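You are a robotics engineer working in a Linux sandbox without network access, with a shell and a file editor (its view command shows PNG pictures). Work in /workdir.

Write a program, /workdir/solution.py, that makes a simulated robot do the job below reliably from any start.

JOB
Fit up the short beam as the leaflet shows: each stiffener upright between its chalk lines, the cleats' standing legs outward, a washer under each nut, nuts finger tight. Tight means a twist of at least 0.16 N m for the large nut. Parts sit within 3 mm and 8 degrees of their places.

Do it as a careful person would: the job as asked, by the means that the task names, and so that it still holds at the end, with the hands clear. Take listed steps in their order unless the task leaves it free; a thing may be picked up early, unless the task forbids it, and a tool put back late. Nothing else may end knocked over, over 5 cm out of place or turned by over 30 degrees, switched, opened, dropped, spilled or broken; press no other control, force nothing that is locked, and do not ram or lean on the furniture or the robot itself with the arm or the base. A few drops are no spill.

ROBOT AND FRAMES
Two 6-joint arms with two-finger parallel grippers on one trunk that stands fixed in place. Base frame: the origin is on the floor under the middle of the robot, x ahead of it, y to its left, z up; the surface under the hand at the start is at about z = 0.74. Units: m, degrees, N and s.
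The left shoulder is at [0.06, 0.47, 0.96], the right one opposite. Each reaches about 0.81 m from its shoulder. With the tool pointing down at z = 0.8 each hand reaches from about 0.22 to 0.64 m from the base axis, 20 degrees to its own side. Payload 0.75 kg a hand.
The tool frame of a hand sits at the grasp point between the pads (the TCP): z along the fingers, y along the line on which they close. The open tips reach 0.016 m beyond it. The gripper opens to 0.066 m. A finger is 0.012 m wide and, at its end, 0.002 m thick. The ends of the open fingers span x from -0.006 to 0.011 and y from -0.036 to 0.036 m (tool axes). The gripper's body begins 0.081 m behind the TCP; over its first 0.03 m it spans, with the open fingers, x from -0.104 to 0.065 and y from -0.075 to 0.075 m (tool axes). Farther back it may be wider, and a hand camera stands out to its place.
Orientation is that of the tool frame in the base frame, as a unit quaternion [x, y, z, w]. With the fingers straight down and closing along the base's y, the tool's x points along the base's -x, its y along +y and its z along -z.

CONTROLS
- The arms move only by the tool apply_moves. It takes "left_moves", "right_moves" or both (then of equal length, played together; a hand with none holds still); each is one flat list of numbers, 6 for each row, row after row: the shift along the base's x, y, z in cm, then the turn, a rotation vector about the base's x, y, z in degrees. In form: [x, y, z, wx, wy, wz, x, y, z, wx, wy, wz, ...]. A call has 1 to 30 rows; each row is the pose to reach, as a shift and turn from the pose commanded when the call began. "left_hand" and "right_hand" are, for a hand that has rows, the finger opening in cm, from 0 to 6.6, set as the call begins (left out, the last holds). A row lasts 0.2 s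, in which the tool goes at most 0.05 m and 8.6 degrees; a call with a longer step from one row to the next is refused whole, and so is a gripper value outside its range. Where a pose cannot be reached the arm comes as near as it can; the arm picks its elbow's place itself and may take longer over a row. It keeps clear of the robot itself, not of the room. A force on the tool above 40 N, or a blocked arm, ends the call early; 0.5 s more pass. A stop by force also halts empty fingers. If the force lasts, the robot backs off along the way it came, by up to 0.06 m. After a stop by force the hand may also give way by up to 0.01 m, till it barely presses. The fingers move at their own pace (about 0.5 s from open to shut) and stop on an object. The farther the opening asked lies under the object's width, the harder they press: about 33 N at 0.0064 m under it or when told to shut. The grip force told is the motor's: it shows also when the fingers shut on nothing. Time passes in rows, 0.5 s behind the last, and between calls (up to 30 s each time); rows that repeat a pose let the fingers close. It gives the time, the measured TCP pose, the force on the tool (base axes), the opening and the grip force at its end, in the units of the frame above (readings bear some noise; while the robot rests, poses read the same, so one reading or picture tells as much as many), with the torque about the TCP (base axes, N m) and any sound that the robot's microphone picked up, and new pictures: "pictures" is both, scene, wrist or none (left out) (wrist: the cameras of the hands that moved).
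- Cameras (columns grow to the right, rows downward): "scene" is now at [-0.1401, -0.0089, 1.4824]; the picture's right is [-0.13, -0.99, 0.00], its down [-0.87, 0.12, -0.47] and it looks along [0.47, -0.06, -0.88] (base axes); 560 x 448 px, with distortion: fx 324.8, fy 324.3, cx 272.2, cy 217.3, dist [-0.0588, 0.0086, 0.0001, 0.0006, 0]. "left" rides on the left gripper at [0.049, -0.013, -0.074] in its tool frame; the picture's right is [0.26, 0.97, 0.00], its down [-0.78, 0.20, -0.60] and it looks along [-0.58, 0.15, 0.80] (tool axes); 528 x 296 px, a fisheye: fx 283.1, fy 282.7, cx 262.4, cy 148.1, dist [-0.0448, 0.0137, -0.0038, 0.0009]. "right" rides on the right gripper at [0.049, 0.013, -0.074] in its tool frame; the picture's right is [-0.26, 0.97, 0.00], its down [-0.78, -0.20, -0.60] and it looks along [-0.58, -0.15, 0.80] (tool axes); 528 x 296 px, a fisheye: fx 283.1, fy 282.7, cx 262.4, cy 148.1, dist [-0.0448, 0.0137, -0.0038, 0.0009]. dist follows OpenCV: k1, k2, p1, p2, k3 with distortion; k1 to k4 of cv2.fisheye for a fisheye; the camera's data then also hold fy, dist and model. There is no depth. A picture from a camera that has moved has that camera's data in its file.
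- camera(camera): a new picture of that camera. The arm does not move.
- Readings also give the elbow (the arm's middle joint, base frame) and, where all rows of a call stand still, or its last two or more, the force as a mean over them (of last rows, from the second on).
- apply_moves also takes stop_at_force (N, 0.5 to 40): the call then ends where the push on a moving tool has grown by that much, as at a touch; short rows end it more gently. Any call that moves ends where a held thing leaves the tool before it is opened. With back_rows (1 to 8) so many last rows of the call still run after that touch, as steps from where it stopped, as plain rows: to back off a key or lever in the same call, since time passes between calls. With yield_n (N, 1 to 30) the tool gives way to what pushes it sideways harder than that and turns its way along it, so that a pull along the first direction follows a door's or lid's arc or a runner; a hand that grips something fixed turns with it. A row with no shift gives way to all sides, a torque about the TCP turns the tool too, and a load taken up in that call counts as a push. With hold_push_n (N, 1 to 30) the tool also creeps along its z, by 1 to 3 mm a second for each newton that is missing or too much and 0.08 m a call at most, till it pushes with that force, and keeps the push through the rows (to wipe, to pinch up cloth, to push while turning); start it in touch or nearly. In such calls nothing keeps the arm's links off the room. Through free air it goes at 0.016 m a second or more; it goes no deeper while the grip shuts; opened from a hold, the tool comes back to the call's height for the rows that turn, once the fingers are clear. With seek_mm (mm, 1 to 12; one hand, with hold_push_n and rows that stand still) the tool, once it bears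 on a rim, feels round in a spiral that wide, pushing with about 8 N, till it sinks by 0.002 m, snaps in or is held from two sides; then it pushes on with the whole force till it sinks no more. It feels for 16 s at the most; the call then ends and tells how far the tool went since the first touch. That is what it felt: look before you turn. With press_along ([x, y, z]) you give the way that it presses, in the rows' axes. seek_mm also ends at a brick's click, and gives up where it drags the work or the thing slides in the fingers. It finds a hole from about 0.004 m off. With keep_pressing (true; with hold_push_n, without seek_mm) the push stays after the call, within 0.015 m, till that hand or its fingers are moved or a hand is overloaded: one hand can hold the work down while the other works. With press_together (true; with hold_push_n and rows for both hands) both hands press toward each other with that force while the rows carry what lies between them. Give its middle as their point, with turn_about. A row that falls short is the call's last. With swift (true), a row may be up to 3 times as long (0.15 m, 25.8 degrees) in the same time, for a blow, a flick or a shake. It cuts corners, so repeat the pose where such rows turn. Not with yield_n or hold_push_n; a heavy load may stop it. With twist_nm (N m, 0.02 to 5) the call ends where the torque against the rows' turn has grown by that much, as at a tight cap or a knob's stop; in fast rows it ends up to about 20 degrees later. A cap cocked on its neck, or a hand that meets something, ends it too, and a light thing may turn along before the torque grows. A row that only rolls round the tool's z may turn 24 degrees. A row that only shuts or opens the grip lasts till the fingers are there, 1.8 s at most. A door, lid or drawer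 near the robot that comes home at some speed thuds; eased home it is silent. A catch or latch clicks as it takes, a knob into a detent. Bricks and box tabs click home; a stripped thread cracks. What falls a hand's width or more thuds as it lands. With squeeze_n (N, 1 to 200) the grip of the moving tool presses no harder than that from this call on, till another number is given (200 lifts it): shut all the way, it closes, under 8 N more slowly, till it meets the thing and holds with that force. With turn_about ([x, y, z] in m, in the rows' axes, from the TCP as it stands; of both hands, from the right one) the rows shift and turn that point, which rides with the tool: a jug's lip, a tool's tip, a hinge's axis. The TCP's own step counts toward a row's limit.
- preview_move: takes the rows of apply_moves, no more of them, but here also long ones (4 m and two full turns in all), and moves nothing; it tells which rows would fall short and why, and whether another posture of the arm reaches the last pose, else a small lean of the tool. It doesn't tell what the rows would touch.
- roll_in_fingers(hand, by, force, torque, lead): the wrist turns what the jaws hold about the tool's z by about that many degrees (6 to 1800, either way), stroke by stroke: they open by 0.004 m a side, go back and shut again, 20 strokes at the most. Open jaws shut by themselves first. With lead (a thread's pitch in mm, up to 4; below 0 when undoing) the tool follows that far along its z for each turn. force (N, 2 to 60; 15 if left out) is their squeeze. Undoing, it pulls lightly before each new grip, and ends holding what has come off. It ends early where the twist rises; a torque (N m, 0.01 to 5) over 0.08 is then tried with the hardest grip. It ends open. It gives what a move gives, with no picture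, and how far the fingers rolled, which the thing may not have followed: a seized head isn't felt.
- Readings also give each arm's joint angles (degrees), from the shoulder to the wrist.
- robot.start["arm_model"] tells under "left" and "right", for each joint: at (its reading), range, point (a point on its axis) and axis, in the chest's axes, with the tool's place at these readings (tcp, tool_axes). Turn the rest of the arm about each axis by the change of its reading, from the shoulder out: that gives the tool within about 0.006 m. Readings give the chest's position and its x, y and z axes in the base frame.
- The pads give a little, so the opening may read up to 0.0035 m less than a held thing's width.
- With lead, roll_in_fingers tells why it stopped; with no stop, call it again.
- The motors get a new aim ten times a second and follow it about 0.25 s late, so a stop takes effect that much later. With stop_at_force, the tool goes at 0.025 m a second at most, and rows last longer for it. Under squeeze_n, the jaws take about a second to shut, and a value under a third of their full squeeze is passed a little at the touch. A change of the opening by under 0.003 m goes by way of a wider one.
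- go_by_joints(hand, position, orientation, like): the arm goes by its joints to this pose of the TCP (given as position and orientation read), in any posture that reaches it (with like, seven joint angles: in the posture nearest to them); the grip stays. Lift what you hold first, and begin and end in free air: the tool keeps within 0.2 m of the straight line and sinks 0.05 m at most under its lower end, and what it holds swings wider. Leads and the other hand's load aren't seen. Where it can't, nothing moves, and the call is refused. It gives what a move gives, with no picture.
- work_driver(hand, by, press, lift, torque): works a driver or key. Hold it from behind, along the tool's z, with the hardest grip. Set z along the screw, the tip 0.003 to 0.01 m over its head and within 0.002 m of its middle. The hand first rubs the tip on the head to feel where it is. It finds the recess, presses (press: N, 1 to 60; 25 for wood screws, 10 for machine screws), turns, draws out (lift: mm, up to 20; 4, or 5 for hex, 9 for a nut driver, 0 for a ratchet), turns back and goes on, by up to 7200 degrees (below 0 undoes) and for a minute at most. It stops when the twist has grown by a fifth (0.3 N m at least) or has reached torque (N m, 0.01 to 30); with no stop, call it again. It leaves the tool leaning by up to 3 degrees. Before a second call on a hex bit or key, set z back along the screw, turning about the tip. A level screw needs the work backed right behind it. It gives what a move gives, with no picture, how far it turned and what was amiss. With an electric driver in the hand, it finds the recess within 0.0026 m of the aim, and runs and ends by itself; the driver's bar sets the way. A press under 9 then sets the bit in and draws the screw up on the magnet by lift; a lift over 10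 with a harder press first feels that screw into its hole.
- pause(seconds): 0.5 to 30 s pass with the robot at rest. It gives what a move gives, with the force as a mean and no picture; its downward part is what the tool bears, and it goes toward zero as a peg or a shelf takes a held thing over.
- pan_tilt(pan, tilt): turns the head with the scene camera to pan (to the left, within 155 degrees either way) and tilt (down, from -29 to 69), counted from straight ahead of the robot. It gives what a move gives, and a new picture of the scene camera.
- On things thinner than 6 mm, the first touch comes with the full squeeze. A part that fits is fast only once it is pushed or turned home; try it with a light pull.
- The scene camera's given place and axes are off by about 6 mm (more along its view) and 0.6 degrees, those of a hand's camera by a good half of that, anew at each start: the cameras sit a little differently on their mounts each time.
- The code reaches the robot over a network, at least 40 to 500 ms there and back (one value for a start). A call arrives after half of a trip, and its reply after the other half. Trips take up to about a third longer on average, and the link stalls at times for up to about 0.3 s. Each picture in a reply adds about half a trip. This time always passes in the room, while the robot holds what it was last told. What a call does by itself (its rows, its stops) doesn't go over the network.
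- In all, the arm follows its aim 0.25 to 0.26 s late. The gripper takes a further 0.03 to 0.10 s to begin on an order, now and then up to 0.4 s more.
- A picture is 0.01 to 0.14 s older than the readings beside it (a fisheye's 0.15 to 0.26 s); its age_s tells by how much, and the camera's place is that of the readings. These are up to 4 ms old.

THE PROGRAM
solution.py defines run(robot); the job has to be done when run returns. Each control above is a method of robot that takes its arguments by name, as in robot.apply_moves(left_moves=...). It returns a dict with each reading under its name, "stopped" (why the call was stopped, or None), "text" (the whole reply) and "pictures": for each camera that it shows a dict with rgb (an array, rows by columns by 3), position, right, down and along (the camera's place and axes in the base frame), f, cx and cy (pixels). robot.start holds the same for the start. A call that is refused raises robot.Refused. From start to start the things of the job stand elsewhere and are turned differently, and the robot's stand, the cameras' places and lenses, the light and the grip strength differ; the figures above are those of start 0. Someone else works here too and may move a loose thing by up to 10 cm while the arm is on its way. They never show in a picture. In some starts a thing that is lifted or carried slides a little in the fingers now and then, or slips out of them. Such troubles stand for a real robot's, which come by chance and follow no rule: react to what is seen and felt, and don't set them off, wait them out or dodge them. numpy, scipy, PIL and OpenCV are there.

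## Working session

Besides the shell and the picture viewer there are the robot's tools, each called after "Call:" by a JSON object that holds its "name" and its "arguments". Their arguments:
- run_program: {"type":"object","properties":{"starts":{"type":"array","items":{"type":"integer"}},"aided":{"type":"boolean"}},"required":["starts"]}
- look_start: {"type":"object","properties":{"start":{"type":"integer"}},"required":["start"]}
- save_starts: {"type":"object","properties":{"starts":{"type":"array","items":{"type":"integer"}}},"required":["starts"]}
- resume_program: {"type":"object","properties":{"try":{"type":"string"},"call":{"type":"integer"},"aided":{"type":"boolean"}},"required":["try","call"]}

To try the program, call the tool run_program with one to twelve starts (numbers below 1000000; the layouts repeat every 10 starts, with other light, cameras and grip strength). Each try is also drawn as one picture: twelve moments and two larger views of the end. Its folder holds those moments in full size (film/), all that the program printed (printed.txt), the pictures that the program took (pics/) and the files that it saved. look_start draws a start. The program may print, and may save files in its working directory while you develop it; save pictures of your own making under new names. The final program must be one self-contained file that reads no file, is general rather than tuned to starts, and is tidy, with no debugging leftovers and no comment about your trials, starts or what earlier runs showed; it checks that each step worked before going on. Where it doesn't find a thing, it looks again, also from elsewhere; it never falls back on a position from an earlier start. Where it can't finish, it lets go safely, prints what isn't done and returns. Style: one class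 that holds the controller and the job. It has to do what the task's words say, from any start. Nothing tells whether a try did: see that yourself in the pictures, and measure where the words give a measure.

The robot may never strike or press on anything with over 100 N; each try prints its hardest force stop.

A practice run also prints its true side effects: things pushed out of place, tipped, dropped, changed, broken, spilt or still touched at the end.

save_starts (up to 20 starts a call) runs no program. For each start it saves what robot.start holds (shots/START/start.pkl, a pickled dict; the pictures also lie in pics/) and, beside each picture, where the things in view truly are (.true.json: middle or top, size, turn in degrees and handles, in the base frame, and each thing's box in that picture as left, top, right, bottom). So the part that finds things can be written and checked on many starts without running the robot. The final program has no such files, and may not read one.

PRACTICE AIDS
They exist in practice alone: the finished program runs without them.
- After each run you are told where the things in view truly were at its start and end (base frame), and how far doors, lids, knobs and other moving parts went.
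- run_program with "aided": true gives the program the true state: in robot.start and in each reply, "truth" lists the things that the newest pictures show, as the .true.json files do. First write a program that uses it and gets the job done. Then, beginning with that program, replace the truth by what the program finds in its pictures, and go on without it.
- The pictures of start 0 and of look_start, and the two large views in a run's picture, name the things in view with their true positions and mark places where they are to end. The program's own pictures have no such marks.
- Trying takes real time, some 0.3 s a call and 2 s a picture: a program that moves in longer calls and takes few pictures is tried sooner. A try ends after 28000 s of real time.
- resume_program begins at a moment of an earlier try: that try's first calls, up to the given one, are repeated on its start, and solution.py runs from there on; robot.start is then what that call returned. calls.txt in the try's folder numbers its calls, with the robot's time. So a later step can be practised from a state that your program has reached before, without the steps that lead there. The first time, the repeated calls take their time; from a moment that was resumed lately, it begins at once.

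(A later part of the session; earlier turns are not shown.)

```bash
cd /workdir && cat src/d_control.py src/e_find.py
```

```text
# ---------------------------------------------------------------- the controller and the job

PARKED = {hand: pointing((0.25, 0.47 * side, 1.02)) for hand, side in SIDE.items()}
SAFE_HEIGHT, PRESS, LIFT_TORQUE = 0.11, 0.006, 9.9
TIGHT, WRIST_FRICTION, SHORT_STROKE, FAIR_STROKE = 0.24, 0.03, 32 * DEG, 44 * DEG
VIEWS = [(-0.12, 0.17, 0.23, -25, 10, 0.066), (-0.07, 0.2, 0.18, -80, 0, 0.045), (-0.1, 0.12, 0.15, 20, 15, 0.066),
         (-0.12, 0.1, 0.18, -30, -15, 0.03), (-0.03, 0.15, 0.135, -45, 20, 0.066)]


def cheapest(options):
    return min(options, key=lambda option: option.cost, default=None)


class BeamFitter:
    """Finds the parts, moves the arms by what the hand cameras see, and fits up the beam."""

    def __init__(self, robot):
        self.robot, self.reply = robot, robot.start
        self.arms = {hand: SimpleNamespace(
            aim=read_pose(robot.start, hand), aim_known=False, opening=0.066, part=None, hold=None, load=0.0,
            strength=LIFT_TORQUE, trim=np.zeros((2, 6)), offsets=np.zeros(6), mount=np.eye(4), slack=np.zeros(6))
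            for hand in SIDE}
        self.beam, self.beam_guess, self.bench, self.sightings, self.things = None, None, None, [], []
        self.searched, self.inspected, self.dropped = False, False, None
        self.faults = RuntimeError, ValueError, cv2.error, robot.Refused
        self.errors, self.doubt = np.zeros(30), np.diag(self.error_priors() ** 2)

    # ------------------------------------------------------------ calibration

    @staticmethod
    def error_priors():
        """Likely sizes of the errors: the beam's pose, then each arm's joints and camera mount."""
        arm = np.r_[np.array([1.2, 1.0, 1.0, 2.5, 2.0, 3.0]) * DEG, [0.0025] * 3, [0.25 * DEG] * 3]
        return np.r_[0.008, 0.008, 0.003, 0.05 * DEG, 0.05 * DEG, 1 * DEG, arm, arm]

    @staticmethod
    def slots(hand):
        first = 6 if hand == "left" else 18
        return slice(first, first + 6), slice(first + 6, first + 12)

    def camera_pose(self, hand, q, told, slack=0.0):
        arm = self.arms[hand]
        return forward(hand, q + arm.offsets + slack) @ inverse(forward(hand, q)) @ told @ arm.mount

    def predict(self, hand, q, told):
        """How the camera should see the beam (the fingers, if q is None), and the errors' effect on that."""
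        joints, mount = self.slots(hand)
        arm, effect = self.arms[hand], np.zeros((6, 30))
        if q is None:
            view = inverse(MOUNT[hand] @ arm.mount)
        else:
            view = inverse(self.camera_pose(hand, q, told)) @ self.beam
            effect[:, :6] = np.eye(6)
            back = np.kron(np.eye(2), self.beam[:3, :3].T)
            effect[:, joints] = -back @ jacobian(hand, q + arm.offsets, self.beam[:3, 3])
        effect[:, mount] = -adjoint(inverse(view))
        return view, effect

    def calibrate(self):
        """Least squares over all sightings for the beam's pose, the joints' offsets and the camera mounts."""
        prior, before = np.diag(self.error_priors() ** -2.0), self.beam
        for _ in range(3):
            normal, pull = prior.copy(), -prior @ self.errors
            for hand, q, told, seen, info in self.sightings:
                view, effect = self.predict(hand, q, told)
                miss = untwist(inverse(view) @ seen)
                weighted = effect.T @ info / np.sqrt(1 + miss @ info @ miss / 20)
                normal, pull = normal + weighted @ effect, pull + weighted @ miss
            self.doubt = np.linalg.inv(normal)
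            self.errors = self.errors + self.doubt @ pull
            self.beam = self.beam_guess @ twist(self.errors[:6])
            for hand, arm in self.arms.items():
                joints, mount = self.slots(hand)
                arm.offsets, arm.mount = self.errors[joints], twist(self.errors[mount])
        for thing in self.things:
            thing.pose = self.beam @ inverse(before) @ thing.pose

    def record(self, hand, q, told, seen, info, play):
        """Keeps a sighting, trusted no further than the play (a spread) that the model leaves out."""
        info = 0.4 * info
        info = info - info @ play @ np.linalg.solve(np.eye(play.shape[1]) + play.T @ info @ play, play.T @ info)
        self.sightings.append((hand, q, told, seen, info))
        self.calibrate()

    def sight_fingers(self, hand, pic):
        view, effect = self.predict(hand, None, None)
        play = spread_of((0.0002, 0.0005, 0.0003), 0.1)
        spread = np.linalg.cholesky(effect @ self.doubt @ effect.T + play @ play.T)
        bare = SimpleNamespace(**{**vars(pic), "pose": np.eye(4), "free": np.ones_like(pic.free)})
        fit = search(bare, finger_shape(round(self.arms[hand].opening, 4))[0], view, spread)
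        if fit and fit.share > 0.75:
            self.record(hand, None, None, fit.pose, fit.info, play)
        return fit

    def sight_beam(self, hand, pic):
        """Finds the camera's true pose from the beam; a hand without a load learns from it for good."""
        arm, q = self.arms[hand], self.joints(hand)
        view, effect = self.predict(hand, q, pic.told)
        bend = np.array([0.04, 0.04, 0.05, 0.1, 0.1, 0.1]) * DEG * (1 + 5 * arm.load)
        play = effect[:, self.slots(hand)[0]] * bend
        spread = np.linalg.cholesky(effect @ self.doubt @ effect.T + play @ play.T)
        fit = search(pic, SHAPES["beam"], pic.pose @ view, spread, self.solids(fixed=False), tries=6)
        if not fit or fit.size < 25 or fit.share < 0.6:
            return None
        seen = inverse(pic.pose) @ fit.pose
        if not arm.load:
            self.record(hand, q, pic.told, seen, fit.info, play)
            view = self.predict(hand, q, pic.told)[0]
        weighted = play.T @ fit.info * 0.4
        arm.slack = bend * np.linalg.solve(np.eye(6) + weighted @ play, weighted @ untwist(inverse(view) @ seen))
        pic.pose = self.camera_pose(hand, q, pic.told, arm.slack)
        return fit

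    def hand_picture(self, hand):
        """The hand's newest picture with its true pose, the fingers masked out."""
        if hand not in self.reply.get("pictures", {}):
            self.reply = {**self.reply, **self.robot.camera(camera=hand)}
        arm, pic = self.arms[hand], picture(self.reply["pictures"][hand])
        pic.pose = self.camera_pose(hand, self.joints(hand), pic.told, arm.slack)
        for body in finger_shape(round(self.reply[hand + "_grip_width"], 3))[1]:
            cover(pic, carry(inverse(MOUNT[hand] @ arm.mount), body))
        return pic

    def learn_arm(self, hand):
        """Looks at the beam and the fingers from several postures."""
        side, seen = SIDE[hand], 0
        for x, y, z, heading, tilt, opening in VIEWS:
            goal = pointing(self.beam[:3, 3] + (x, side * y, z), side * heading * DEG, tilt * DEG)
            self.move(hand, from_polar(hand, to_polar(hand, goal), 0.58), opening=opening, look=True)
            self.sight_fingers(hand, self.hand_picture(hand))
            seen += bool(self.sight_beam(hand, self.hand_picture(hand)))
        return seen >= 3

    # ------------------------------------------------------------ motion

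    def joints(self, hand):
        return read_joints(self.reply, hand)

    def tool(self, hand):
        """Where the tool truly is."""
        arm = self.arms[hand]
        return forward(hand, self.joints(hand) + arm.offsets + arm.slack)

    def motor_angles(self, hand, tool):
        arm = self.arms[hand]
        return solve_joints(hand, tool) - arm.offsets - arm.slack

    def resting_aim(self, hand, q):
        """The aim at which the arm rests at these angles; after a stop the robot sets about the same."""
        return forward(hand, q - rest_band(hand, q, self.arms[hand].load).mean(0))

    def send(self, hand, aims, opening=None, look=False, swift=False, **options):
        """Plays the aims row by row. Returns why they were stopped, or None."""
        arm, rows, last = self.arms[hand], [], self.arms[hand].aim
        pace, options = (3, {**options, "swift": True}) if swift else (1, options)
        for aim in aims:
            rows += between(last, aim, 0.048 * pace, 8.3 * DEG * pace)
            last = aim
        while rows:
            count = next((i for i, row in enumerate(rows[:30]) if np.linalg.norm(gap(arm.aim, row)[3:]) > 2.7), 30)
            part, rows = rows[:count], rows[count:]
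            call = {hand + "_moves": [float(value) for row in part
                                      for value in gap(arm.aim, row) * np.repeat([100, 1 / DEG], 3)], **options}
            if opening is not None:
                call[hand + "_hand"], arm.opening, opening = round(100 * opening, 2), opening, None
            if look and not rows:
                call["pictures"] = "wrist"
            self.reply = self.robot.apply_moves(**call)
            arm.aim = part[-1]
            stop = self.reply["stopped"] or next((key for key in self.reply if "out of reach" in key), None)
            if stop:
                arm.aim, arm.aim_known = self.resting_aim(hand, self.joints(hand)), False
                return stop
        return None

    def overloaded(self, hand, q):
        """Whether the shoulder can only hold or lower its load here, but not raise it."""
        arm = self.arms[hand]
        return arm.load > 0 and shoulder_torque(hand, q, arm.load) > arm.strength

    def track_for(self, hand, poses):
        """Motor angles from here through the poses. An overloaded shoulder stays, and the tool leans instead."""
        track = [self.joints(hand)]
        for pose in poses:
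            q = self.motor_angles(hand, pose)
            if q[1] < track[-1][1] and self.overloaded(hand, track[-1]):
                q = with_shoulder_at(hand, q, track[-1][1], self.arms[hand].hold[:3, 3])
            track.append(q)
        return np.array(track)

    def follow(self, hand, poses, opening=None, wait=0, look=False, free=True, **options):
        """Leads the tool through these true poses, each joint's aim set ahead by its sag and friction.
        In free air it learns from where the arm ends up, and a stop is a fault; otherwise the stop is returned."""
        arm, start, track = self.arms[hand], self.joints(hand), self.track_for(hand, poses)
        low, high = rest_band(hand, start, arm.load) + arm.trim
        place = np.clip((start - solve_joints(hand, arm.aim) - low) / (high - low), 0.15, 0.85)
        aims, turned = [arm.aim] * wait, start.copy()
        for previous, q in zip(track, track[1:]):
            going = np.abs(q - turned) > (0.03 if free else 0.12) * DEG
            new_place = np.where(going, q < turned, place)
            if np.abs(new_place - place)[1:3].max() > 0.4:
                low, high = rest_band(hand, previous, arm.load) + arm.trim
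                aims.append(forward(hand, previous - low - new_place * (high - low)))
            place, turned = new_place, np.where(going, q, turned)
            low, high = rest_band(hand, q, arm.load) + arm.trim
            aims.append(forward(hand, q - low - place * (high - low)))
        stop = self.send(hand, aims + aims[-1:] * (free + look), opening, look, **options)
        if stop and "blocked" in stop and (torque := shoulder_torque(hand, self.joints(hand), arm.load)) > 9:
            arm.strength = min(arm.strength, torque - 0.2)
        if free and stop:
            raise RuntimeError(f"the {hand} arm's move ended early: {stop}")
        if free:
            miss = gap(forward(hand, track[-1]), forward(hand, self.joints(hand)))[:3]
            lever = jacobian(hand, track[-1])[:3, :3]
            share = np.linalg.solve(lever.T @ lever + 0.006 * np.eye(3), lever.T @ miss)
            for joint in np.flatnonzero(np.isin(place[:3], (0, 1)) & (np.linalg.norm(miss) < 0.008)):
                arm.trim[int(place[joint]), joint] += 0.35 * share[joint]
            arm.trim += np.outer([-0.5, 0.5], np.maximum(arm.trim[0] - arm.trim[1] - 0.6 * (high - low), 0))
        return stop

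    def move(self, hand, goal, stride=0.03, **options):
        return self.follow(hand, between(self.tool(hand), goal, stride), **options)

    def settle(self, hand, goal, within=0.0007, tries=4):
        """Creeps onto a pose in free air."""
        for _ in range(tries):
            miss = gap(*(forward(hand, q) for q in self.track_for(hand, [goal])))
            if np.linalg.norm(miss[:3] * (1, 1, 0.5)) < within and np.linalg.norm(miss[3:]) < 0.7 * DEG:
                return
            self.follow(hand, [goal])

    def relax(self, hand, opening):
        """Lets the arm bear only itself and press on nothing, then opens the fingers."""
        arm = self.arms[hand]
        arm.load = 0.0
        self.send(hand, [self.resting_aim(hand, self.joints(hand))])
        self.send(hand, [arm.aim], opening)

    def jump(self, hand, goal):
        """Goes to a pose by the joints, after which the arm's aim is known exactly."""
        arm, aim = self.arms[hand], self.resting_aim(hand, self.motor_angles(hand, goal))
        self.reply = self.robot.go_by_joints(hand=hand, position=aim[:3, 3].tolist(),
                                             orientation=Rotation.from_matrix(aim[:3, :3]).as_quat().tolist(),
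                                             like=list(self.reply[hand + "_joint angles"]))
        arm.aim_known = not self.reply["stopped"]
        arm.aim = aim if arm.aim_known else self.resting_aim(hand, self.joints(hand))

    def bulk(self, hand):
        """The shapes that go with the hand, and their poses in the tool frame."""
        arm = self.arms[hand]
        if arm.part:
            return [(hand_shape(hand, KINDS[arm.part.kind].width), np.eye(4)), (SHAPES[arm.part.kind], arm.hold)]
        return [(hand_shape(hand, round(arm.opening, 3)), np.eye(4))]

    def aloft(self, hand, tool):
        """The pose raised, if need be, till the hand and its load are above all that lies on the bench."""
        lowest = min(carry(tool @ pose, thing.points)[:, 2].min() for thing, pose in self.bulk(hand))
        return shifted(tool, max(self.beam[2, 3] + SAFE_HEIGHT - lowest, 0) * UP)

    def travel(self, hand, goal, **options):
        """Rises, swings round the shoulder clear of the leaflet, and comes down on the goal."""
        arm, start = self.arms[hand], self.tool(hand)
        first, last = (to_polar(hand, self.aloft(hand, pose)) for pose in (start, goal))
        way = last - first
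        count = int(max(np.linalg.norm(way[:3] * (1, max(first[0], last[0]), 1)) / 0.035,
                        np.hypot(way[1] + way[3], way[4]) / (7.5 * DEG))) + 2
        tall = [PLATFORM] + [body for thing in self.things if thing.kind == "leaflet"
                             for body in placed(SHAPES["leaflet"], thing.pose)]
        swings = []
        for pull, lift in ((0, 0), (0.04, 0), (0, 0.04), (0.08, 0.03), (0.14, 0.06)):
            swing = [from_polar(hand, first + way * share + np.sin(np.pi * share) * np.array([-pull, 0, lift, 0, 0, 0]))
                     for share in np.linspace(0, 1, count + 1)]
            swing = [from_polar(hand, to_polar(hand, self.aloft(hand, pose))) for pose in swing]
            room = min(clearance(thing, tool @ pose, tall) for tool in swing[1:-1] for thing, pose in self.bulk(hand))
            swings.append((room, swing))
            if room > 0.01:
                break
        swing = max(swings, key=lambda option: option[0])[1]
        poses = between(start, swing[0], 0.03)
        if not arm.aim_known:
            self.follow(hand, poses, free=False)
            self.jump(hand, self.tool(hand))
            poses = []
        self.follow(hand, poses + swing + between(swing[-1], goal, 0.03), **options)

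    def park(self, hand):
        if np.linalg.norm(self.tool(hand)[:3, 3] - PARKED[hand][:3, 3]) > 0.03:
            self.travel(hand, PARKED[hand])

    # ------------------------------------------------------------ finding things

    def add(self, kind, pose, holder=None):
        self.things.append(SimpleNamespace(kind=kind, pose=pose, holder=holder, seat=None, seen_close=False,
                                           tight=False))
        return self.things[-1]

    def forget(self, part):
        self.things, self.searched = [thing for thing in self.things if thing is not part], False

    def lose(self, part, point):
        """Forgets a part that has fallen from a point, and notes the place below it."""
        self.forget(part)
        over_beam = depth_in(placed(CHANNEL, self.beam)[0], point[None] + 0.03 * UP)[0] > 0
        self.dropped = np.r_[point[:2], self.beam[2, 3] + (WEB_TOP if over_beam else -BEARER)]

    def all_of(self, kind):
        return [thing for thing in self.things if thing.kind in (kind, FALLEN.get(kind))]

    def seat_of(self, part):
        return self.beam @ KINDS[part.kind].seats[part.seat]

    def loose(self, kind):
        return [part for part in self.all_of(kind) if part.seat is None]

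    def missing(self, kind):
        return len(KINDS[kind].seats) - len(self.all_of(kind))

    def scene_picture(self):
        """A picture from the head, with its pose put right by the beam, and the parked hands masked out."""
        pic = picture(self.robot.camera(camera="scene")["pictures"]["scene"])
        spread = adjoint(inverse(self.beam) @ pic.pose) @ spread_of(0.008, 0.8)
        fit = search(pic, SHAPES["beam"], self.beam, spread, self.solids(fixed=False))
        if fit and fit.share > 0.5:
            pic.pose = self.beam @ inverse(fit.pose) @ pic.pose
        for hand in SIDE:
            cover_solids(pic, placed(hand_shape(hand, 0.066), self.tool(hand)), 4)
        return pic

    def find_workplace(self):
        """Finds the beam, the leaflet, the bench, the washers' rack and the stiffeners' holders."""
        for pan, tilt in ((0, 50), (0, 42), (15, 55), (-15, 55)):
            fit = find_beam(picture(self.robot.pan_tilt(pan=pan, tilt=tilt)["pictures"]["scene"]))
            if fit:
                break
        else:
            raise RuntimeError("the beam was not found")
        self.beam = self.beam_guess = level((*fit.pose[:2, 3], BENCH_Z + BEARER), wrap(yaw_of(fit.pose), np.pi))
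        pic = self.scene_picture()
        cover_solids(pic, placed(SHAPES["beam"], self.beam), 1)
        if fit := find_leaflet(pic, self.beam):
            cover_solids(pic, placed(SHAPES["leaflet"], self.add("leaflet", fit.pose).pose))
        self.bench = find_bench(pic, self.beam)
        keep_to(pic, self.bench)
        for kind in ("rack", "full holder", "full holder"):
            fits = scan(pic, kind, self.beam, self.bench)
            if not fits or fits[0].quality < 0.45:
                continue
            pose = level((*fits[0].pose[:2, 3], BENCH_Z), yaw_of(fits[0].pose))
            cover_solids(pic, placed(SHAPES[kind], pose))
            fixture = self.add(kind.split()[-1], pose)
            for x in PEGS_X if kind == "rack" else ():
                self.add("washer", pose @ level((x, 0, PEG_Z)), fixture)
            if kind != "rack":
                self.add("stiffener", pose @ level((0, 0, SLOT_Z)), fixture)

    def convincing(self, pic, kind, fit):
        if kind == "nut" and not pic.fisheye and (fit.quality < 0.56 or darkness(pic, self.beam, fit.pose) > 0.7):
            return False
        return fit.size > 4 and fit.share > 0.66 and fit.quality > 0.48

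    def floors_for(self, pose):
        """The heights at which a part about this pose may lie, or None if it surely stands on the bench."""
        return None if self.dropped is None and self.on_bench(pose) else self.beam[2, 3] + FLOORS

    def spot(self, pic, kind, known):
        """What looks like a part of a kind, as (kind, pose), best first; of the things known so far only these.
        After a fall a hand's camera also looks in the beam, and for parts that have tipped over."""
        pic, strays = copied(pic), pic.fisheye and self.dropped is not None
        for thing in self.things:
            clutter = strays and kind in ("washer", "nut") and thing.kind not in (kind, "leaflet")
            if not clutter and all(thing is not part for part in known):
                cover_solids(pic, placed(SHAPES[thing.kind], thing.pose))
        bench = hull(np.r_[self.bench.corners, self.bench.corners - (0.05 * pic.fisheye, 0, 0)])
        places = [(copied(pic), bench, -BEARER), (pic, placed(CHANNEL, self.beam)[0], WEB_TOP + 0.003)][:1 + strays]
        cover_solids(places[0][0], placed(SHAPES["beam"], self.beam), 1)
        fallen = kind in FALLEN and (strays or kind == "stiffener" and self.dropped is not None)
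        options = {"blockers": self.solids(*known), "floors": self.beam[2, 3] + FLOORS} if strays else {}
        fits, found = [], []
        for (view, area, height), form in product(places, [kind, FALLEN.get(kind)][:1 + fallen]):
            keep_to(view, area)
            fits += [(form, fit) for fit in scan(view, form, self.beam, area, height, **options)
                     if self.convincing(view, form, fit) and (not strays or fit.share > 0.75 and fit.size > 14)]
        for form, fit in sorted(fits, key=lambda item: -item[1].value):
            others = [body for other, pose in found for body in placed(SHAPES[other], pose)]
            if clearance(SHAPES[form], shifted(fit.pose, 0.002 * UP), others) > -0.001:
                height = fit.pose[2, 3] if strays else self.beam[2, 3] - BEARER
                found.append((form, level((*fit.pose[:2, 3], height), yaw_of(fit.pose))))
        return found

    def notice(self, pic, kind):
        """Adds the loose parts of a kind that a picture shows, in place of any that have gone from the bench."""
        known = [part for part in self.loose(kind) if self.on_bench(part.pose) and part.kind == kind]
        found, view = self.spot(pic, kind, known), copied(pic)
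        cover_solids(view, self.solids(*known), 1)
        gone = [part for part in known if all(apart(part.pose, pose) > 0.018 for _, pose in found)
                and in_view(view, pixels_of(view, part.pose[None, :3, 3]), 10)[0]]
        for form, pose in found[:len(KINDS[kind].seats)]:
            if all(apart(part.pose, pose) > 0.018 for part in self.all_of(kind)):
                if not self.missing(kind) and gone:
                    self.forget(gone.pop())
                if self.missing(kind):
                    self.add(form, pose)

    def notice_seated(self, pic, kind):
        """Adds a part that has fallen right onto an open seat."""
        for index, rise in product(self.open_seats(kind), (0.012, 0.006, 0.0) if kind == "nut" else (0.0,)):
            seat = KINDS[kind].seats[index]
            pose = shifted(self.beam @ seat, rise * UP)
            if self.missing(kind) and index in self.open_seats(kind) and in_view(pic, pixels_of(pic, pose[:3, 3]))[0]:
                part = self.add(kind, pose)
                if not self.sight_part(pic, part, 0.002) or apart(part.pose, pose) > 0.003:
                    self.forget(part)
                elif kind == "nut" or self.is_seated(pic, part, seat):
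                    part.seat = index

    def survey(self):
        for hand in SIDE:
            self.park(hand)
        pic = self.scene_picture()
        for kind in ("nut", "cleat", "stiffener", "washer"):
            if self.missing(kind) or any(self.on_bench(part.pose) for part in self.loose(kind)):
                self.notice(pic, kind)

    def peer_at(self, point, distance=0.17):
        """Brings the better placed hand's camera to look at a point. Gives the hand and its picture, or None."""
        views = []
        for hand, tilt, turn in product(SIDE, (-20, -5, 10, 25, 40), (0, 40, -40, 90, -90)):
            bearing = np.arctan2(*(point - SHOULDER[hand])[1::-1])
            tool = self.aloft(hand, pointing(point, bearing + turn * DEG, tilt * DEG) @ frame((0.02, 0, -distance)))
            strain = self.strain(hand, tool)
            if strain < 0.9 and self.room(hand, 0.066, tool, self.solids()) > 0.01:
                views.append(SimpleNamespace(hand=hand, tool=tool, cost=strain + (tilt + 20) / 40 + abs(turn) / 90))
        if not views:
            return None
        view = cheapest(views)
        self.use(view.hand)
        self.travel(view.hand, view.tool, opening=0.066, look=True)
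        return self.look(view.hand)

    def confirm(self, part, kind):
        """Takes a close look at a part; if it is not there, what else the picture shows takes its place."""
        pic = self.peer_at(part.pose[:3, 3], 0.13)
        if not pic or not self.sight_part(pic, part, 0.025):
            self.forget(part)
            if pic:
                self.notice(pic, kind)

    def scout(self, kind):
        """Searches where a part fell, then with the head, then with the hands' cameras in the beam and all over."""
        x, y, z = self.beam[:3, 3]
        points = [None]
        if self.dropped is not None:
            points = [self.dropped, None] + list(carry(self.beam, [(0, y, WEB_TOP) for y in (-0.12, 0.12, 0)]))
        grid = np.array([(row, y + across, z - BEARER) for across in (-0.24, -0.06, 0.12, 0.3, 0.48, -0.42)
                         for row in (max(self.bench.low[0], 0.22) + 0.03, x - 0.12, x + 0.02, x + 0.14)])
        near = np.linalg.norm(grid - self.dropped, axis=1) if self.dropped is not None else grid[:, 0]
        for point in points + list(grid[np.argsort(near, kind="stable")]):
            checked = self.all_of(kind)
            if point is None:
                self.survey()
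            elif pic := self.peer_at(point):
                self.notice_seated(pic, kind)
                self.notice(pic, kind)
            for _ in range(4):
                if fresh := [part for part in self.loose(kind) if all(part is not other for other in checked)]:
                    checked.append(fresh[0])
                    self.confirm(fresh[0], kind)
            if not self.missing(kind):
                break
        self.searched = True

    def look(self, hand):
        """The hand's picture, with the camera's pose checked against the beam and what it holds found anew."""
        arm, pic = self.arms[hand], self.hand_picture(hand)
        camera = MOUNT[hand] @ arm.mount
        rest = copied(pic)
        if arm.part:
            thing, tool = SHAPES[arm.part.kind], pic.pose @ inverse(camera)
            spread = adjoint(inverse(arm.hold)) @ spread_of((0.001, 0.0003, 0.001), (1, 1.5, 0.4))
            fits = [search(pic, thing, tool @ arm.hold, spread * (k, 1, k, 1, k, 1)) for k in (1, 4)]
            fit = max(filter(None, fits), key=lambda fit: fit.value + 2 * (fit is fits[0]), default=None)
            if fit and fit.share > 0.6:
                arm.hold = inverse(tool) @ fit.pose
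            cover_solids(rest, placed(thing, tool @ arm.hold), 3)
        self.sight_beam(hand, rest)
        pic.pose = rest.pose
        return pic

    def sight_part(self, pic, part, reach=0.012):
        """Finds a resting part's exact pose near where it is believed to be. Returns whether it is there."""
        kind, pose, blockers = part.kind, part.pose, self.solids(part)
        if kind == "stiffener" and part.holder:
            kind, pose, blockers = "full holder", part.pose @ level((0, 0, -SLOT_Z)), []
        within = 180 if kind == "nut" or "stiffener" not in part.kind and not part.seen_close else 8
        found = hunt(pic, edge_field(pic), SHAPES[kind], pose, yaws_of(kind, within), reach)
        floors = None if part.holder else self.floors_for(pose)
        fits = [polish(pic, SHAPES[kind], start, blockers, 0.001, floors) for _, start in [(0, pose)] + found[:3]]
        fit = max(filter(None, fits), key=lambda fit: fit.value, default=None)
        expected = fit and kind == "stiffener" and part.seen_close and apart(fit.pose, pose) < 0.006
        if not fit or not (self.convincing(pic, kind, fit) or expected and fit.share > 0.6):
            return False
        if kind == "full holder":
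            part.holder.pose, fit.pose = fit.pose, fit.pose @ level((0, 0, SLOT_Z))
            fit = refine(pic, SHAPES["stiffener"], fit.pose, spread_of((0.0005, 0.0003, 0.0003), 0.2),
                         self.solids(part), reaches=(4, 3)) or fit
        turn = wrap(yaw_of(fit.pose) - yaw_of(part.pose), PERIOD[part.kind] * DEG) * (part.kind != "washer")
        part.pose, part.seen_close = level(fit.pose[:3, 3], yaw_of(part.pose) + turn), True
        if KINDS[part.kind].mass and lean_of(fit.pose) > 3 * DEG:
            part.pose = fit.pose @ level((0, 0, 0), yaw_of(part.pose) - yaw_of(fit.pose))
        return True
```

```bash
cd /workdir && cat src/f_plan.py src/h_nuts.py; cat sl.sh; cat tail.py
```

```text
    # ------------------------------------------------------------ planning
    # A way is a grip with the tool's pose at one place, and a cost.

    def solids(self, *without, fixed=True):
        """All that stands on the bench, but for what the hands hold."""
        away = [*without, *(arm.part for arm in self.arms.values())]
        solids = [body for thing in self.things if all(thing is not other for other in away)
                  for body in placed(SHAPES[thing.kind], thing.pose)]
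        return solids + (placed(SHAPES["beam"], self.beam) + [PLATFORM]) * fixed

    def strain(self, hand, tool, rise=0.0, load=0.0):
        """How hard a pose, one that much higher and lifting a load there are: from 0 for easy to 1 at the limits."""
        span = stretch(hand, tool)
        if not 0.2 < span < REACH:
            return np.inf
        q = self.motor_angles(hand, tool)
        heavy = shoulder_torque(hand, q, load) - self.arms[hand].strength + 1.25 if load else 0
        q = q / DEG
        return max((span - 0.54) / (REACH - 0.54), (-q[2] - 50) / 16, (q[1] - 55) / 14.3, (abs(q[3]) - 60) / 40,
                   (30 - q[4]) / 18, (q[4] - 100) / 20, (abs(q[5]) - 130) / 33, heavy,
                   self.strain(hand, shifted(tool, rise * UP)) if rise else 0)

    @staticmethod
    def room(hand, opening, tool, solids):
        """How freely the hand stands at a pose; that its fingertips come close to a floor does not count."""
        return clearance(hand_shape(hand, opening), shifted(tool, 0.002 * UP), solids)

    def way_at(self, kind, pose, grip, solids, rise, load=0.0, blockers=()):
        """The best way to hold a part at a pose by a grip and raise it, with a view past the blockers."""
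        reached, ways = [], []
        for turn in range(0, 360, 20 if kind in ("washer", "nut") else PERIOD[kind]):
            tool = pose @ level((0, 0, 0), turn * DEG) @ grip.pose
            if (strain := self.strain(grip.hand, tool, rise, load)) < 1:
                off_flats, wrist = turn % PERIOD[kind] > 0, to_polar(grip.hand, tool)[3] / np.pi
                reached.append((strain ** 2 + 0.3 * wrist ** 2 + 1.2 * off_flats, tool))
        for cost, tool in sorted(reached, key=lambda option: option[0]):
            if ways and cost > cheapest(ways).cost:
                break
            room = self.room(grip.hand, grip.opening, tool, solids)
            if room > 0.002:
                eye = carry(tool, MOUNT[grip.hand][:3, 3] - 0.04 * UP)
                unseen = hidden(blockers, eye, carry(pose, SHAPES[kind].points[::5]), 0).mean()
                ways.append(SimpleNamespace(grip=grip, tool=tool, cost=cost + 2 * unseen + max(2 - room / 0.0025, 0)))
        return cheapest(ways)

    def sweep(self, grip, point, opening, solids, rise, margin=0.002):
        """The widest range of turns (low, high) through which a hand can take a round part at a point, or None."""
        middle = np.arctan2(*(point - SHOULDER[grip.hand])[1::-1]) - heading_of(grip.pose)

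        def works(turn):
            tool = level(point, middle + turn * DEG) @ grip.pose
            return self.strain(grip.hand, tool, rise) < 1 and self.room(grip.hand, opening, tool, solids) > margin

        for step in (12, 2):
            turns = np.arange(-180, 180, step)
            starts, ends = np.flatnonzero(np.diff(np.r_[0, list(map(works, turns)), 0])).reshape(-1, 2).T
            if len(starts):
                low, high = turns[starts[np.argmax(ends - starts)]], turns[ends[np.argmax(ends - starts)] - 1]
                while works(low - 1):
                    low -= 1
                while works(high + 1):
                    high += 1
                return middle + low * DEG, middle + high * DEG
        return None

    def way_to_seat(self, kind, seat, grip, solids):
        """A washer is let go over its seat, higher where room is short; a nut is set on the top of its stud."""
        facts = KINDS[kind]
        if kind in ("stiffener", "cleat"):
            return self.way_at(kind, seat, grip, solids, facts.hover)
        for rise in (0.005, 0.009, 0.013, 0.016) if kind == "washer" else (facts.entry - facts.probe,):
            point = seat[:3, 3] + rise * UP
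            turns = self.sweep(grip, point, facts.release, solids, facts.hover - rise)
            if turns and turns[1] - turns[0] > 3 * DEG:
                low, high = turns
                spare = min(20 * DEG, (high - low) / 2)
                turn = high - spare / 2 if kind == "nut" else np.clip(-heading_of(grip.pose), low + spare, high - spare)
                return SimpleNamespace(grip=grip, tool=level(point, turn) @ grip.pose,
                                       cost=0.4 / (high - low) + 50 * rise * (kind == "washer"))
        return None

    def ways_to_take(self, part, grips, rise, load):
        others = self.solids(part)
        solids = others + placed(SHAPES[part.kind], part.pose)
        ways = [way for grip in grips if (way := self.way_at(part.kind, part.pose, grip, solids, rise, load, others))]
        for way in ways:
            way.cost += way.grip.cost
        return sorted(ways, key=lambda way: way.cost)

    def sits_in(self, part, seat):
        """Whether a stiffener stands in the beam so near a seat that it need only be slid there."""
        off = np.abs(carry(inverse(seat), part.pose[:3, 3]))
        return part.kind == "stiffener" and (off < (0.006, 0.03, 0.025)).all()

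    def on_bench(self, pose):
        return pose[2, 3] < self.beam[2, 3] - BEARER + 0.002

    def can_lift(self, part, pose):
        """Whether the beam leaves the way up free."""
        solids = placed(SHAPES["beam"], self.beam)
        return not self.on_bench(pose) or all(clearance(SHAPES[part.kind], shifted(pose, rise * UP), solids) > 0.0025
                                              for rise in (0.006, 0.02, 0.05))

    def well_on_bench(self, part, pose):
        return depth_in(self.bench, carry(pose, SHAPES[part.kind].points[::3]) + 0.05 * UP).min() > 0.018

    def free_spots(self, part):
        """Poses on the bench where the part would lie clear of all else."""
        turns = {"stiffener": 6, "cleat": 12, "flat stiffener": 12}.get(part.kind, 1)
        step, solids = 0.025 if part.kind == "stiffener" else 0.04, self.solids(part)
        poses = (level((x, y, self.beam[2, 3] - BEARER), turn * PERIOD[part.kind] / turns * DEG) for x, y, turn in
                 product(np.arange(0.27, self.beam[0, 3] + 0.06, step), np.arange(-0.5, 0.51, 0.05), range(turns)))
        return [pose for pose in poses
                if self.well_on_bench(part, pose) and clearance(SHAPES[part.kind], pose, solids, 0.02) > 0.016]

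    def drag_spots(self, part):
        """Poses to which the part can slide straight over the bench."""
        thing, solids, spots = SHAPES[part.kind], self.solids(part), []
        now = min(clearance(thing, part.pose, solids), 0.002) - 0.0005
        for angle in np.arange(12) * np.pi / 6:
            for centimetres in range(1, 13):
                pose = shifted(part.pose, centimetres / 100 * rot_z(angle)[:, 0])
                room = clearance(thing, pose, solids)
                if room < now:
                    break
                if centimetres % 3 == 0 and room > 0.01 and self.can_lift(part, pose) and self.well_on_bench(part, pose):
                    spots.append(pose)
        return spots

    def detour(self, part, takes, onward, dragging):
        """The best leg to a place on the bench where one of the onward ways (if any are given) can take the part."""
        takes, onward = ([way for hand in SIDE for way in [way for way in ways if way.grip.hand == hand][:5]]
                         for ways in (takes, sorted(onward, key=lambda way: way.cost + way.grip.cost)))

        def leg_to(spot, solids):
            there = solids and solids + placed(SHAPES[part.kind], spot)
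            rest = min((way.cost + way.grip.cost + take.cost for way in onward
                        if (take := self.way_at(part.kind, spot, way.grip, there, 0.02, KINDS[part.kind].mass))),
                       default=None)
            if not onward:
                rest = 20 * min(abs(apart(spot, frame(point)) - 0.42) for point in SHOULDER.values())
            legs = []
            for take in takes if rest is not None else ():
                hand, slid = take.grip.hand, shifted(take.tool, spot[:3, 3] - part.pose[:3, 3])
                if not dragging:
                    put = self.way_at(part.kind, spot, take.grip, solids, 0.02)
                elif self.strain(hand, slid) < 1 and self.room(hand, take.grip.opening, slid, solids) > 0.002:
                    askew = 1 - abs((slid - take.tool)[:3, 3] @ slid[:3, 1]) / apart(spot, part.pose)
                    put = SimpleNamespace(tool=slid, cost=self.strain(hand, slid) ** 2 + 3 * askew * (part.kind == "nut"))
                else:
                    put = None
                if put:
                    legs.append(SimpleNamespace(take=take, put=put.tool, manner="drag" if dragging else "relay",
                                                cost=1.5 + take.cost + put.cost + rest + apart(spot, part.pose)))
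            return cheapest(legs)

        spots = self.drag_spots(part) if dragging else self.free_spots(part)
        ranked = sorted((leg.cost, index) for index, spot in enumerate(spots) if (leg := leg_to(spot, [])))
        solids, legs = self.solids(part), []
        for cost, index in ranked:
            if legs and cost > cheapest(legs).cost - 0.3:
                break
            legs += filter(None, [leg_to(spots[index], solids)])
        return cheapest(legs)

    def plan(self, part, seat):
        """The next leg of a part's way: straight to its seat, else carried or dragged to a better place."""
        kind, solids, on_bench = part.kind, self.solids(part), self.on_bench(part.pose)
        grips = grips_for(kind, not part.holder)
        rise = KINDS[kind].hover if part.pose[2, 3] > self.beam[2, 3] + 0.02 else 0.02
        rise, load = (0.01, 0.0) if self.sits_in(part, seat) else (rise, KINDS[kind].mass)
        takes = self.ways_to_take(part, grips, rise, load) if self.can_lift(part, part.pose) else []
        legs = []
        for take in takes:
            if legs and take.cost > cheapest(legs).cost:
                break
            if put := self.way_to_seat(kind, seat, take.grip, solids):
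                legs.append(SimpleNamespace(take=take, put=put.tool, manner="seat", cost=take.cost + put.cost))
        if legs and cheapest(legs).cost < 3 or self.sits_in(part, seat):
            return cheapest(legs)
        onward = list(filter(None, (self.way_to_seat(kind, seat, grip, solids) for grip in grips_for(kind, True))))
        if takes and onward:
            legs += filter(None, [self.detour(part, takes, onward, False)])
        if not legs and onward and on_bench:
            takes = self.ways_to_take(part, grips_for(kind, True, True), 0.0, 0.0)
            return self.detour(part, takes, onward, True) or self.detour(part, takes, [], True)
        return cheapest(legs)

    # ------------------------------------------------------------ nuts

    def best_strokes(self, nut):
        """The grip that turns a seated nut furthest in a stroke. Where room is short it holds the nut higher, opens
        less and rolls at the ends, for the jaws turn a nut back that has not come half way to its next flat."""
        point, solids, options = self.seat_of(nut)[:3, 3], self.solids(nut), []
        for opening, higher in ((0.036, 0), (0.032, 0), (0.033, 0.0015), (0.032, 0.003)):
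            for grip in sorted(grips_for("nut"), key=lambda grip: grip.cost):
                if options and grip.cost / 4 + 0.25 > cheapest(options).cost:
                    break
                grip.pose = shifted(grip.pose, higher * UP)
                if not (turns := self.sweep(grip, point, opening, solids, 0.008, 0.002 - 0.001 * (opening < 0.035))):
                    continue
                way = SimpleNamespace(grip=grip, opening=opening, turns=turns, low=turns[0], high=turns[1])
                for _ in range(16):
                    free = [way.high - way.low < FAIR_STROKE and self.room(grip.hand, opening, tool, solids) > 0.0003
                            for tool in (on_nut(way, point, way.low - DEG), on_nut(way, point, way.high + DEG))]
                    way.low, way.high = way.low - free[0] * DEG, way.high + free[1] * DEG
                span = way.high - way.low + 0.01
                way.rolled = max(turns[0] - way.low, way.high - turns[1])
                way.step = (20 if span > 2 and grip.cost < 0.1 else 7.5) * DEG
                way.cost = (1 / min(span, 4.2) + 20 * max(SHORT_STROKE - span, 0) + 4 * max(FAIR_STROKE - span, 0)
                            + 3 * way.rolled + grip.cost / 4 + 150 * higher)
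                options.append(way)
            if options and cheapest(options).cost < 1.2:
                break
        return cheapest(options)

    def sight_nut(self, hand, nut):
        """Measures the nut's height and turn on its stud. Returns whether it is there."""
        pic, seat = self.look(hand), self.seat_of(nut)
        for doubt in (0.0012, 0.005):
            fits = [search(pic, SHAPES["nut"], level((*seat[:2, 3], nut.pose[2, 3]), yaw_of(nut.pose) + turn * DEG),
                           spread_of((0.0004, 0.0004, doubt), (0.7, 0.7, 5)), self.solids(nut), tries=2)
                    for turn in (0, 15, -15, 30)]
            fit = max(filter(None, fits), key=lambda fit: fit.value, default=None)
            if fit and fit.share > 0.6:
                nut.pose = level(fit.pose[:3, 3], yaw_of(fit.pose))
                return True
        return False

    def find_nut(self, hand, nut):
        """Like sight_nut, but with a second look from further back; a nut that has gone is a fault."""
        if not self.sight_nut(hand, nut):
            here = self.tool(hand)
            self.move(hand, self.view_of(hand, here, 0.03), 0.012, look=True)
            if not self.sight_nut(hand, nut):
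                self.lose(nut, nut.pose[:3, 3])
                raise RuntimeError("a nut is not on its stud")
            self.move(hand, here, 0.008)

    def twist_felt(self, hand):
        """The torque with which a nut holds against the hand, from the wrist's last joint."""
        along = read_pose(self.reply, hand)[:3, 2]
        return (np.dot(self.reply[hand + "_moment"], -along) - WRIST_FRICTION) / -along[2]

    def stroke(self, nut, way, start, end, step, press=0.0):
        """Turns the gripped nut clockwise, following its thread. Returns whether it met a hard stop."""
        hand, top = way.grip.hand, nut.pose[:3, 3] - press * UP
        poses = [on_nut(way, top - PITCH * (start - turn) / (2 * np.pi) * UP, turn)
                 for turn in np.linspace(start, end, int(np.ceil((start - end) / step)) + 1)[1:]]
        before, limit = yaw_of(self.tool(hand) @ inverse(way.grip.pose)), {} if way.rolled else {"twist_nm": TIGHT + 0.1}
        stop = self.follow(hand, poses, free=False, swift=step > 8 * DEG, **limit)
        turned = (before - yaw_of(self.tool(hand) @ inverse(way.grip.pose)) + 0.3) % (2 * np.pi) - 0.3
        nut.pose = screwed(nut.pose, turned)
        return bool(stop and "torque" in stop), start - turned if stop else end

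    def tighten(self, nut, way, start, lag):
        """Turns the gripped nut in small steps till it holds hard; a rolled grip feels no twist and takes one step."""
        if way.rolled or lag > 20 * DEG:
            end = max(start - np.clip(36 * DEG - lag, 6 * DEG, 15 * DEG), way.low)
            return self.stroke(nut, way, start, end, 7.5 * DEG)
        hard, turn, felt = False, start, 0.0
        while turn > way.low + DEG and not hard:
            end = max(turn - np.clip((TIGHT + 0.05 - felt) / 0.033, 3, 8) * DEG, way.low)
            stopped, turn = self.stroke(nut, way, turn, end, 4 * DEG)
            felt = self.twist_felt(way.grip.hand)
            hard = stopped or felt > TIGHT
        return hard, turn

    def start_nut(self, hand, index, grip):
        """Turns the nut that was just set on a stud as far as the hand can, pressing, and lets it go."""
        arm, facts = self.arms[hand], KINDS["nut"]
        nut, now = arm.part, yaw_of(self.tool(hand) @ inverse(grip.pose))
        nut.seat = index
        nut.pose = level(self.seat_of(nut)[:3, 3] + (facts.entry - facts.probe) * UP, now)
        low, high = self.sweep(grip, nut.pose[:3, 3], facts.release, self.solids(nut), 0.006) or (now, now)
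        low, arm.part = now - (now - low + 0.2) % (2 * np.pi) + 0.2, None
        if low < now - DEG:
            way = SimpleNamespace(grip=grip, turns=(low, now), rolled=0)
            self.stroke(nut, way, now, max(low, now - 5.5), 7.5 * DEG, PRESS)
        self.relax(hand, facts.release)

    def turn_back(self, nut, way, now, snug, look=False):
        """Opens and turns to the next stroke's start: on the nut's flats if they leave room, else as far as it goes.
        Gives that turn, and how far the nut lags behind it."""
        flats = way.high + 2 * DEG - (way.high + 2 * DEG - yaw_of(nut.pose)) % (60 * DEG)
        start = flats if flats > way.low + (3 if snug else 50) * DEG else way.high
        if look or abs(start - now) > 4 * DEG or self.arms[way.grip.hand].opening < 0.01:
            turns = np.linspace(now, start, int(abs(start - now) / way.step) + 2)
            self.follow(way.grip.hand, [on_nut(way, nut.pose[:3, 3], turn) for turn in turns], way.opening, wait=2,
                        look=look, swift=way.step > 8 * DEG)
        return start, (flats - start) % (60 * DEG)

    def run_down(self, nut):
        """Runs a nut down its stud, stroke by stroke, till it holds against the hand without giving way."""
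        facts, way = KINDS["nut"], self.best_strokes(nut)
        if not way:
            raise RuntimeError("no hand can turn a nut")
        hand, now, seen = way.grip.hand, way.turns[1], None
        self.use(hand)
        self.travel(hand, shifted(on_nut(way, nut.pose[:3, 3], now), 0.015 * UP), opening=way.opening)
        lowest, unseen, idle, firm, snug, hard, effort = np.inf, np.inf, 0.0, 0, False, False, 0.0
        while idle < 4 * np.pi:
            if unseen > 2 or snug or hard:
                now, _ = self.turn_back(nut, way, now, snug, look=True)
                self.find_nut(hand, nut)
                height = nut.pose[2, 3] - self.seat_of(nut)[2, 3]
                if snug and -2 * DEG < wrap(seen - yaw_of(nut.pose), 60 * DEG) < 4 * DEG and height < 0.0015:
                    firm += 2 * hard or 10 * DEG < effort < 50 * DEG
                else:
                    firm = 0
                if firm > 1:
                    nut.tight = True
                    return self.move(hand, self.view_of(hand, self.tool(hand), 0.025), 0.012)
                if height < lowest - 0.0004:
                    lowest, idle = height, 0.0
                seen, unseen = yaw_of(nut.pose), 0.0
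            height = nut.pose[2, 3] - self.seat_of(nut)[2, 3]
            snug = not unseen and height < 0.0008 + 0.0003 * (snug or hard) + 0.00005 * idle
            start, lag = self.turn_back(nut, way, now, snug)
            self.settle(hand, on_nut(way, nut.pose[:3, 3], start), 0.0012, 2)
            self.send(hand, [self.arms[hand].aim], 0.0)
            if not self.gripping(hand, "nut"):
                raise RuntimeError("the fingers missed a nut")
            nut.pose, press = screwed(nut.pose, wrap(lag, 60 * DEG)), PRESS * (height > facts.entry - facts.probe - 0.002)
            if snug:
                hard, now = self.tighten(nut, way, start, lag)
            else:
                end = max(way.low, start - max(height - 0.0003, 0.0001) / PITCH * 2 * np.pi)
                hard, now = self.stroke(nut, way, start, end, 7.5 * DEG if press else way.step, press)
            if hard or press or snug:
                self.relax(hand, way.opening)
            if not self.arms[hand].aim_known:
                self.jump(hand, on_nut(way, nut.pose[:3, 3], now))
            effort, low = lag + start - now, nut.pose[2, 3] - self.seat_of(nut)[2, 3] < 0.001
            unseen, idle = np.inf if low else unseen + effort, idle + max(start - now, 0.3)
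        raise RuntimeError("a nut does not run down tight")
#!/bin/bash
# short log: sl.sh run [grep pattern]
sed 's/beam s[0-9.]* q[0-9.]* n[0-9]*//; s/contact move err/cm/; s/  */ /g' runs/$1*/dev.txt | cut -c1-190 | grep -E "${2:-.}"


# ======== development tail
import pickle, time, traceback, os, sys
np.set_printoptions(precision=1,suppress=True,linewidth=250)
NAMES={'stiffener plate':'stiffener','end cleat':'cleat','thick washer':'washer','large nut':'nut'}
class Rec:
    def __init__(s,robot):
        s._r=robot; s.start=robot.start; s.Refused=robot.Refused; s._f=open('log.pkl','wb'); s.n=0; s.truth=[]; s._put('start',{},robot.start)
    def _put(s,name,kw,r):
        r=dict(r); s.truth=r.get('truth') or s.truth; s.time=r.get('time_s',getattr(s,'time',0))
        r['pictures']={k:{**{a:b for a,b in p.items() if a!='rgb'},'png':cv2.imencode('.png',p['rgb'][:,:,::-1])[1].tobytes()} for k,p in r.get('pictures',{}).items()}
        pickle.dump((name,kw,r),s._f); s._f.flush()
    def __getattr__(s,name):
        def f(**kw):
            r=getattr(s._r,name)(**kw); s.n+=1; s._put(name,kw,r)
            snd=[l for l in r['text'].split('\n') if 'sound' in l or 'heard' in l]
            if r.get('stopped') or snd: LOG(f"   !{s.n}",(r.get('stopped') or '')[:110],*snd)
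            return r
        return f
_lf=[]
def LOG(*a):
    if not _lf: _lf.append(open('dev.txt','w'))
    print(*a,file=_lf[0],flush=True)
def show(pic,items,name=None,s=1.5):
    im=cv2.resize(np.clip(pic.rgb[:,:,::-1]*(0.75+0.25*pic.free[...,None]),0,255).astype(np.uint8),None,fx=s,fy=s,interpolation=cv2.INTER_CUBIC).copy()
    for k,(thing,pose,*b) in enumerate(items):
        e=seen_edges(pic,thing,pose,b[0] if b else ())
        if len(e):
            for p in pixels_of(pic,carry(pose,e[:,:3])): cv2.circle(im,tuple(np.rint(((p+0.5)*s-0.5)*16).astype(int).tolist()),12,[(0,255,0),(255,0,255),(0,255,255),(255,255,0)][k%4],-1,cv2.LINE_AA,4)
    if name: cv2.imwrite(name,im)
    return im
class Dev(BeamFitter):
    def __init__(s,robot): super().__init__(Rec(robot)); os.makedirs('ov',exist_ok=True); s.lastfit=None
    def tag(s): return f"{s.robot.n}/{s.robot.time:.0f}s"
    def rel(s,pose): p=inverse(s.beam)@pose; return f"{p[:3,3]*1000} y{yaw_of(p)/DEG:.0f}"
    def true(s,kind,pose):
        t=[t for t in s.robot.truth if NAMES.get(t['name'])==kind.split()[-1]]
        if not t: return ''
        t=min(t,key=lambda t:np.linalg.norm(t['centre'][:2]-pose[:2,3])); return f"true {t['centre'][:2]} z{t['foot_top_z'][0]} y{t['yaw']:.0f} t{t['tilt']}"
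    def state(s):
        with open('states.pkl','ab') as f: pickle.dump((s.robot.n,{k:v for k,v in vars(s).items() if k not in('robot','reply','lastfit','faults','bf','prepare')}),f)
    def keep(s,pic,what,items,**more):
        show(pic,items,f"ov/{s.robot.n:04d}_{what}.jpg")
        with open('looks.pkl','ab') as f: pickle.dump(dict(n=s.robot.n,what=what,pose=pic.pose,free=np.packbits(pic.free),beam=s.beam,things=s.things,**more),f)
    def convincing(s,pic,kind,fit): s.lastfit=fit; return super().convincing(pic,kind,fit)
    def fs(s,f): return f"s{f.share:.2f} q{f.quality:.2f} n{f.size:.0f}" if f else 'nofit'
    def sight_beam(s,hand,pic): s.bf=super().sight_beam(hand,pic); return s.bf
    def learn_arm(s,h): r=super().learn_arm(h); LOG(s.tag(),'arm',h,r,s.beam[:3,3]*1000,s.arms[h].offsets/DEG,s.arms[h].mount[:3,3]*1000); return r
    def survey(s): super().survey(); LOG(s.tag(),'survey',' '.join(f"{t.kind[:2]}{np.rint(t.pose[:2,3]*1000).astype(int)}" for t in s.things if t.seat is None))
    def notice(s,pic,kind):
        n=len(s.things); super().notice(pic,kind); s.keep(pic,'notice_'+kind,[(SHAPES[t.kind],t.pose) for t in s.all_of(kind)])
        if pic.fisheye: LOG(s.tag(),'notice',kind,[(t.kind,s.rel(t.pose)) for t in s.things[n:]])
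    def advance(s,kind): s.state(); return super().advance(kind)
    def next_leg(s,kind):
        t=time.process_time(); r=super().next_leg(kind)
        if r: p,i,l=r; LOG(s.tag(),'PLAN',kind,s.rel(p.pose),'->',i,l.manner,l.take.grip.hand,f"c{l.cost:.1f} t{to_polar(l.take.grip.hand,l.take.tool)[4]/DEG:.0f} h{heading_of(l.take.tool)/DEG:.0f}>{heading_of(l.put)/DEG:.0f} {time.process_time()-t:.0f}s")
        return r
    def look(s,h):
        a=s.arms[h]; b=a.hold; pic=super().look(h)
        if a.part:
            d=untwist(a.hold@inverse(b)); tool=s.tool(h)
            LOG(s.tag(),' held',(a.hold[:3,3]-b[:3,3])*1000,d[3:]/DEG,'same' if a.hold is b else '','beam',s.fs(s.bf),'at',s.rel(tool@a.hold),f"lean{lean_of(tool@a.hold)/DEG:.1f}",s.true(a.part.kind,tool))
            s.keep(pic,'held',[(SHAPES[a.part.kind],tool@a.hold),(SHAPES['beam'],s.beam,s.solids(fixed=False)+placed(SHAPES[a.part.kind],tool@a.hold))],hold=b,hand=h,kind=a.part.kind,tool=tool)
        return pic
    def sight_part(s,pic,part,*a):
        b=part.pose; s.lastfit=None; r=super().sight_part(pic,part,*a)
        LOG(s.tag(),' see',r,s.fs(s.lastfit),s.rel(part.pose),'moved',(part.pose-b)[:3,3]*1000,'beam',s.fs(s.bf),s.true(part.kind,part.pose))
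        s.keep(pic,'see',[(SHAPES[part.kind],s.lastfit.pose if s.lastfit else part.pose,s.solids(part))],guess=b,kind=part.kind); return r
    def grasp(s,part,grip):
        h=grip.hand
        try: super().grasp(part,grip)
        finally: LOG(s.tag(),' grasp w',s.reply[h+'_grip_width'],s.reply[h+'_finger_force'],'off',s.arms[h].part and untwist(s.arms[h].hold@grip.pose)[[0,2,4]]*(1000,1000,57))
    def move(s,h,goal,*a,**k):
        r=super().move(h,goal,*a,**k)
        if k.get('free')==False: LOG(s.tag(),'  contact move err',gap(goal,s.tool(h))[:3]*1000,'F',s.reply[h+'_force'],s.arms[h].part and s.rel(s.tool(h)@s.arms[h].hold))
        return r
    def is_seated(s,pic,part,seat):
        r=super().is_seated(pic,part,seat); LOG(s.tag(),' seated',r,s.rel(part.pose),f"lean{lean_of(part.pose)/DEG:.1f}",'beam',s.fs(s.bf),s.true(part.kind,part.pose))
        s.keep(pic,'seated',[(SHAPES[part.kind],part.pose,s.solids(part)),(SHAPES['beam'],s.beam,s.solids(fixed=False))],kind=part.kind); return r
    def upgrade(s):
        vars(s).setdefault('dropped',None)
    def best_strokes(s,nut):
        t=time.process_time(); w=super().best_strokes(nut); LOG(s.tag(),' strokes',w and f"{w.grip.hand} t{to_polar(w.grip.hand,w.grip.pose)[4]/DEG:.0f} {(np.array([w.low,*w.turns,w.high])+heading_of(w.grip.pose))/DEG} op{w.opening} {time.process_time()-t:.0f}s"); return w
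    def sight_nut(s,h,nut):
        b=nut.pose; r=super().sight_nut(h,nut); LOG(s.tag(),f"  nut {r} z{(nut.pose-s.seat_of(nut))[2,3]*1000:.1f} d{(nut.pose-b)[:3,3]*1000} {wrap(yaw_of(nut.pose)-yaw_of(b),60*DEG)/DEG:.0f}",s.true('nut',nut.pose).split(']')[-1],'|',' '.join(getattr(s,'sk',[]))); s.sk=[]
        s.keep(s.hand_picture(h),'nut',[(SHAPES['nut'],nut.pose,s.solids(nut))],guess=b); return r
    def stroke(s,nut,way,start,end,step,press=0.0):
        h=way.grip.hand; y=s.true('nut',nut.pose).split()[-2:-1]; r=super().stroke(nut,way,start,end,step,press); y2=s.true('nut',nut.pose).split()[-2:-1]
        d=f"{(float(y[0][1:])-float(y2[0][1:])+20)%360-20:.0f}" if y and y2 else ''
        s.sk=getattr(s,'sk',[])+[f"{(start-end)/DEG:.0f}>{d}:{s.twist_felt(h)*100:.0f}"+'!'*r[0]+f"w{s.reply[h+'_grip_width']*1000:.0f}"]; return r
    def tighten(s,*a): s.sk=getattr(s,'sk',[])+['T']; return super().tighten(*a)
def print(*a,**k):
    import builtins
    builtins.print(*a,**k)
    if 'file' not in k: LOG('PRINT',*a,*([traceback.format_exc()] if sys.exc_info()[0] not in (None,RuntimeError) else []))
def run(robot):
    s=Dev(robot)
    try: s.do_job()
    except Exception: LOG(traceback.format_exc()); raise
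    finally: LOG(s.tag(),'END',{k:s.undone(k) for k in STEPS})
```

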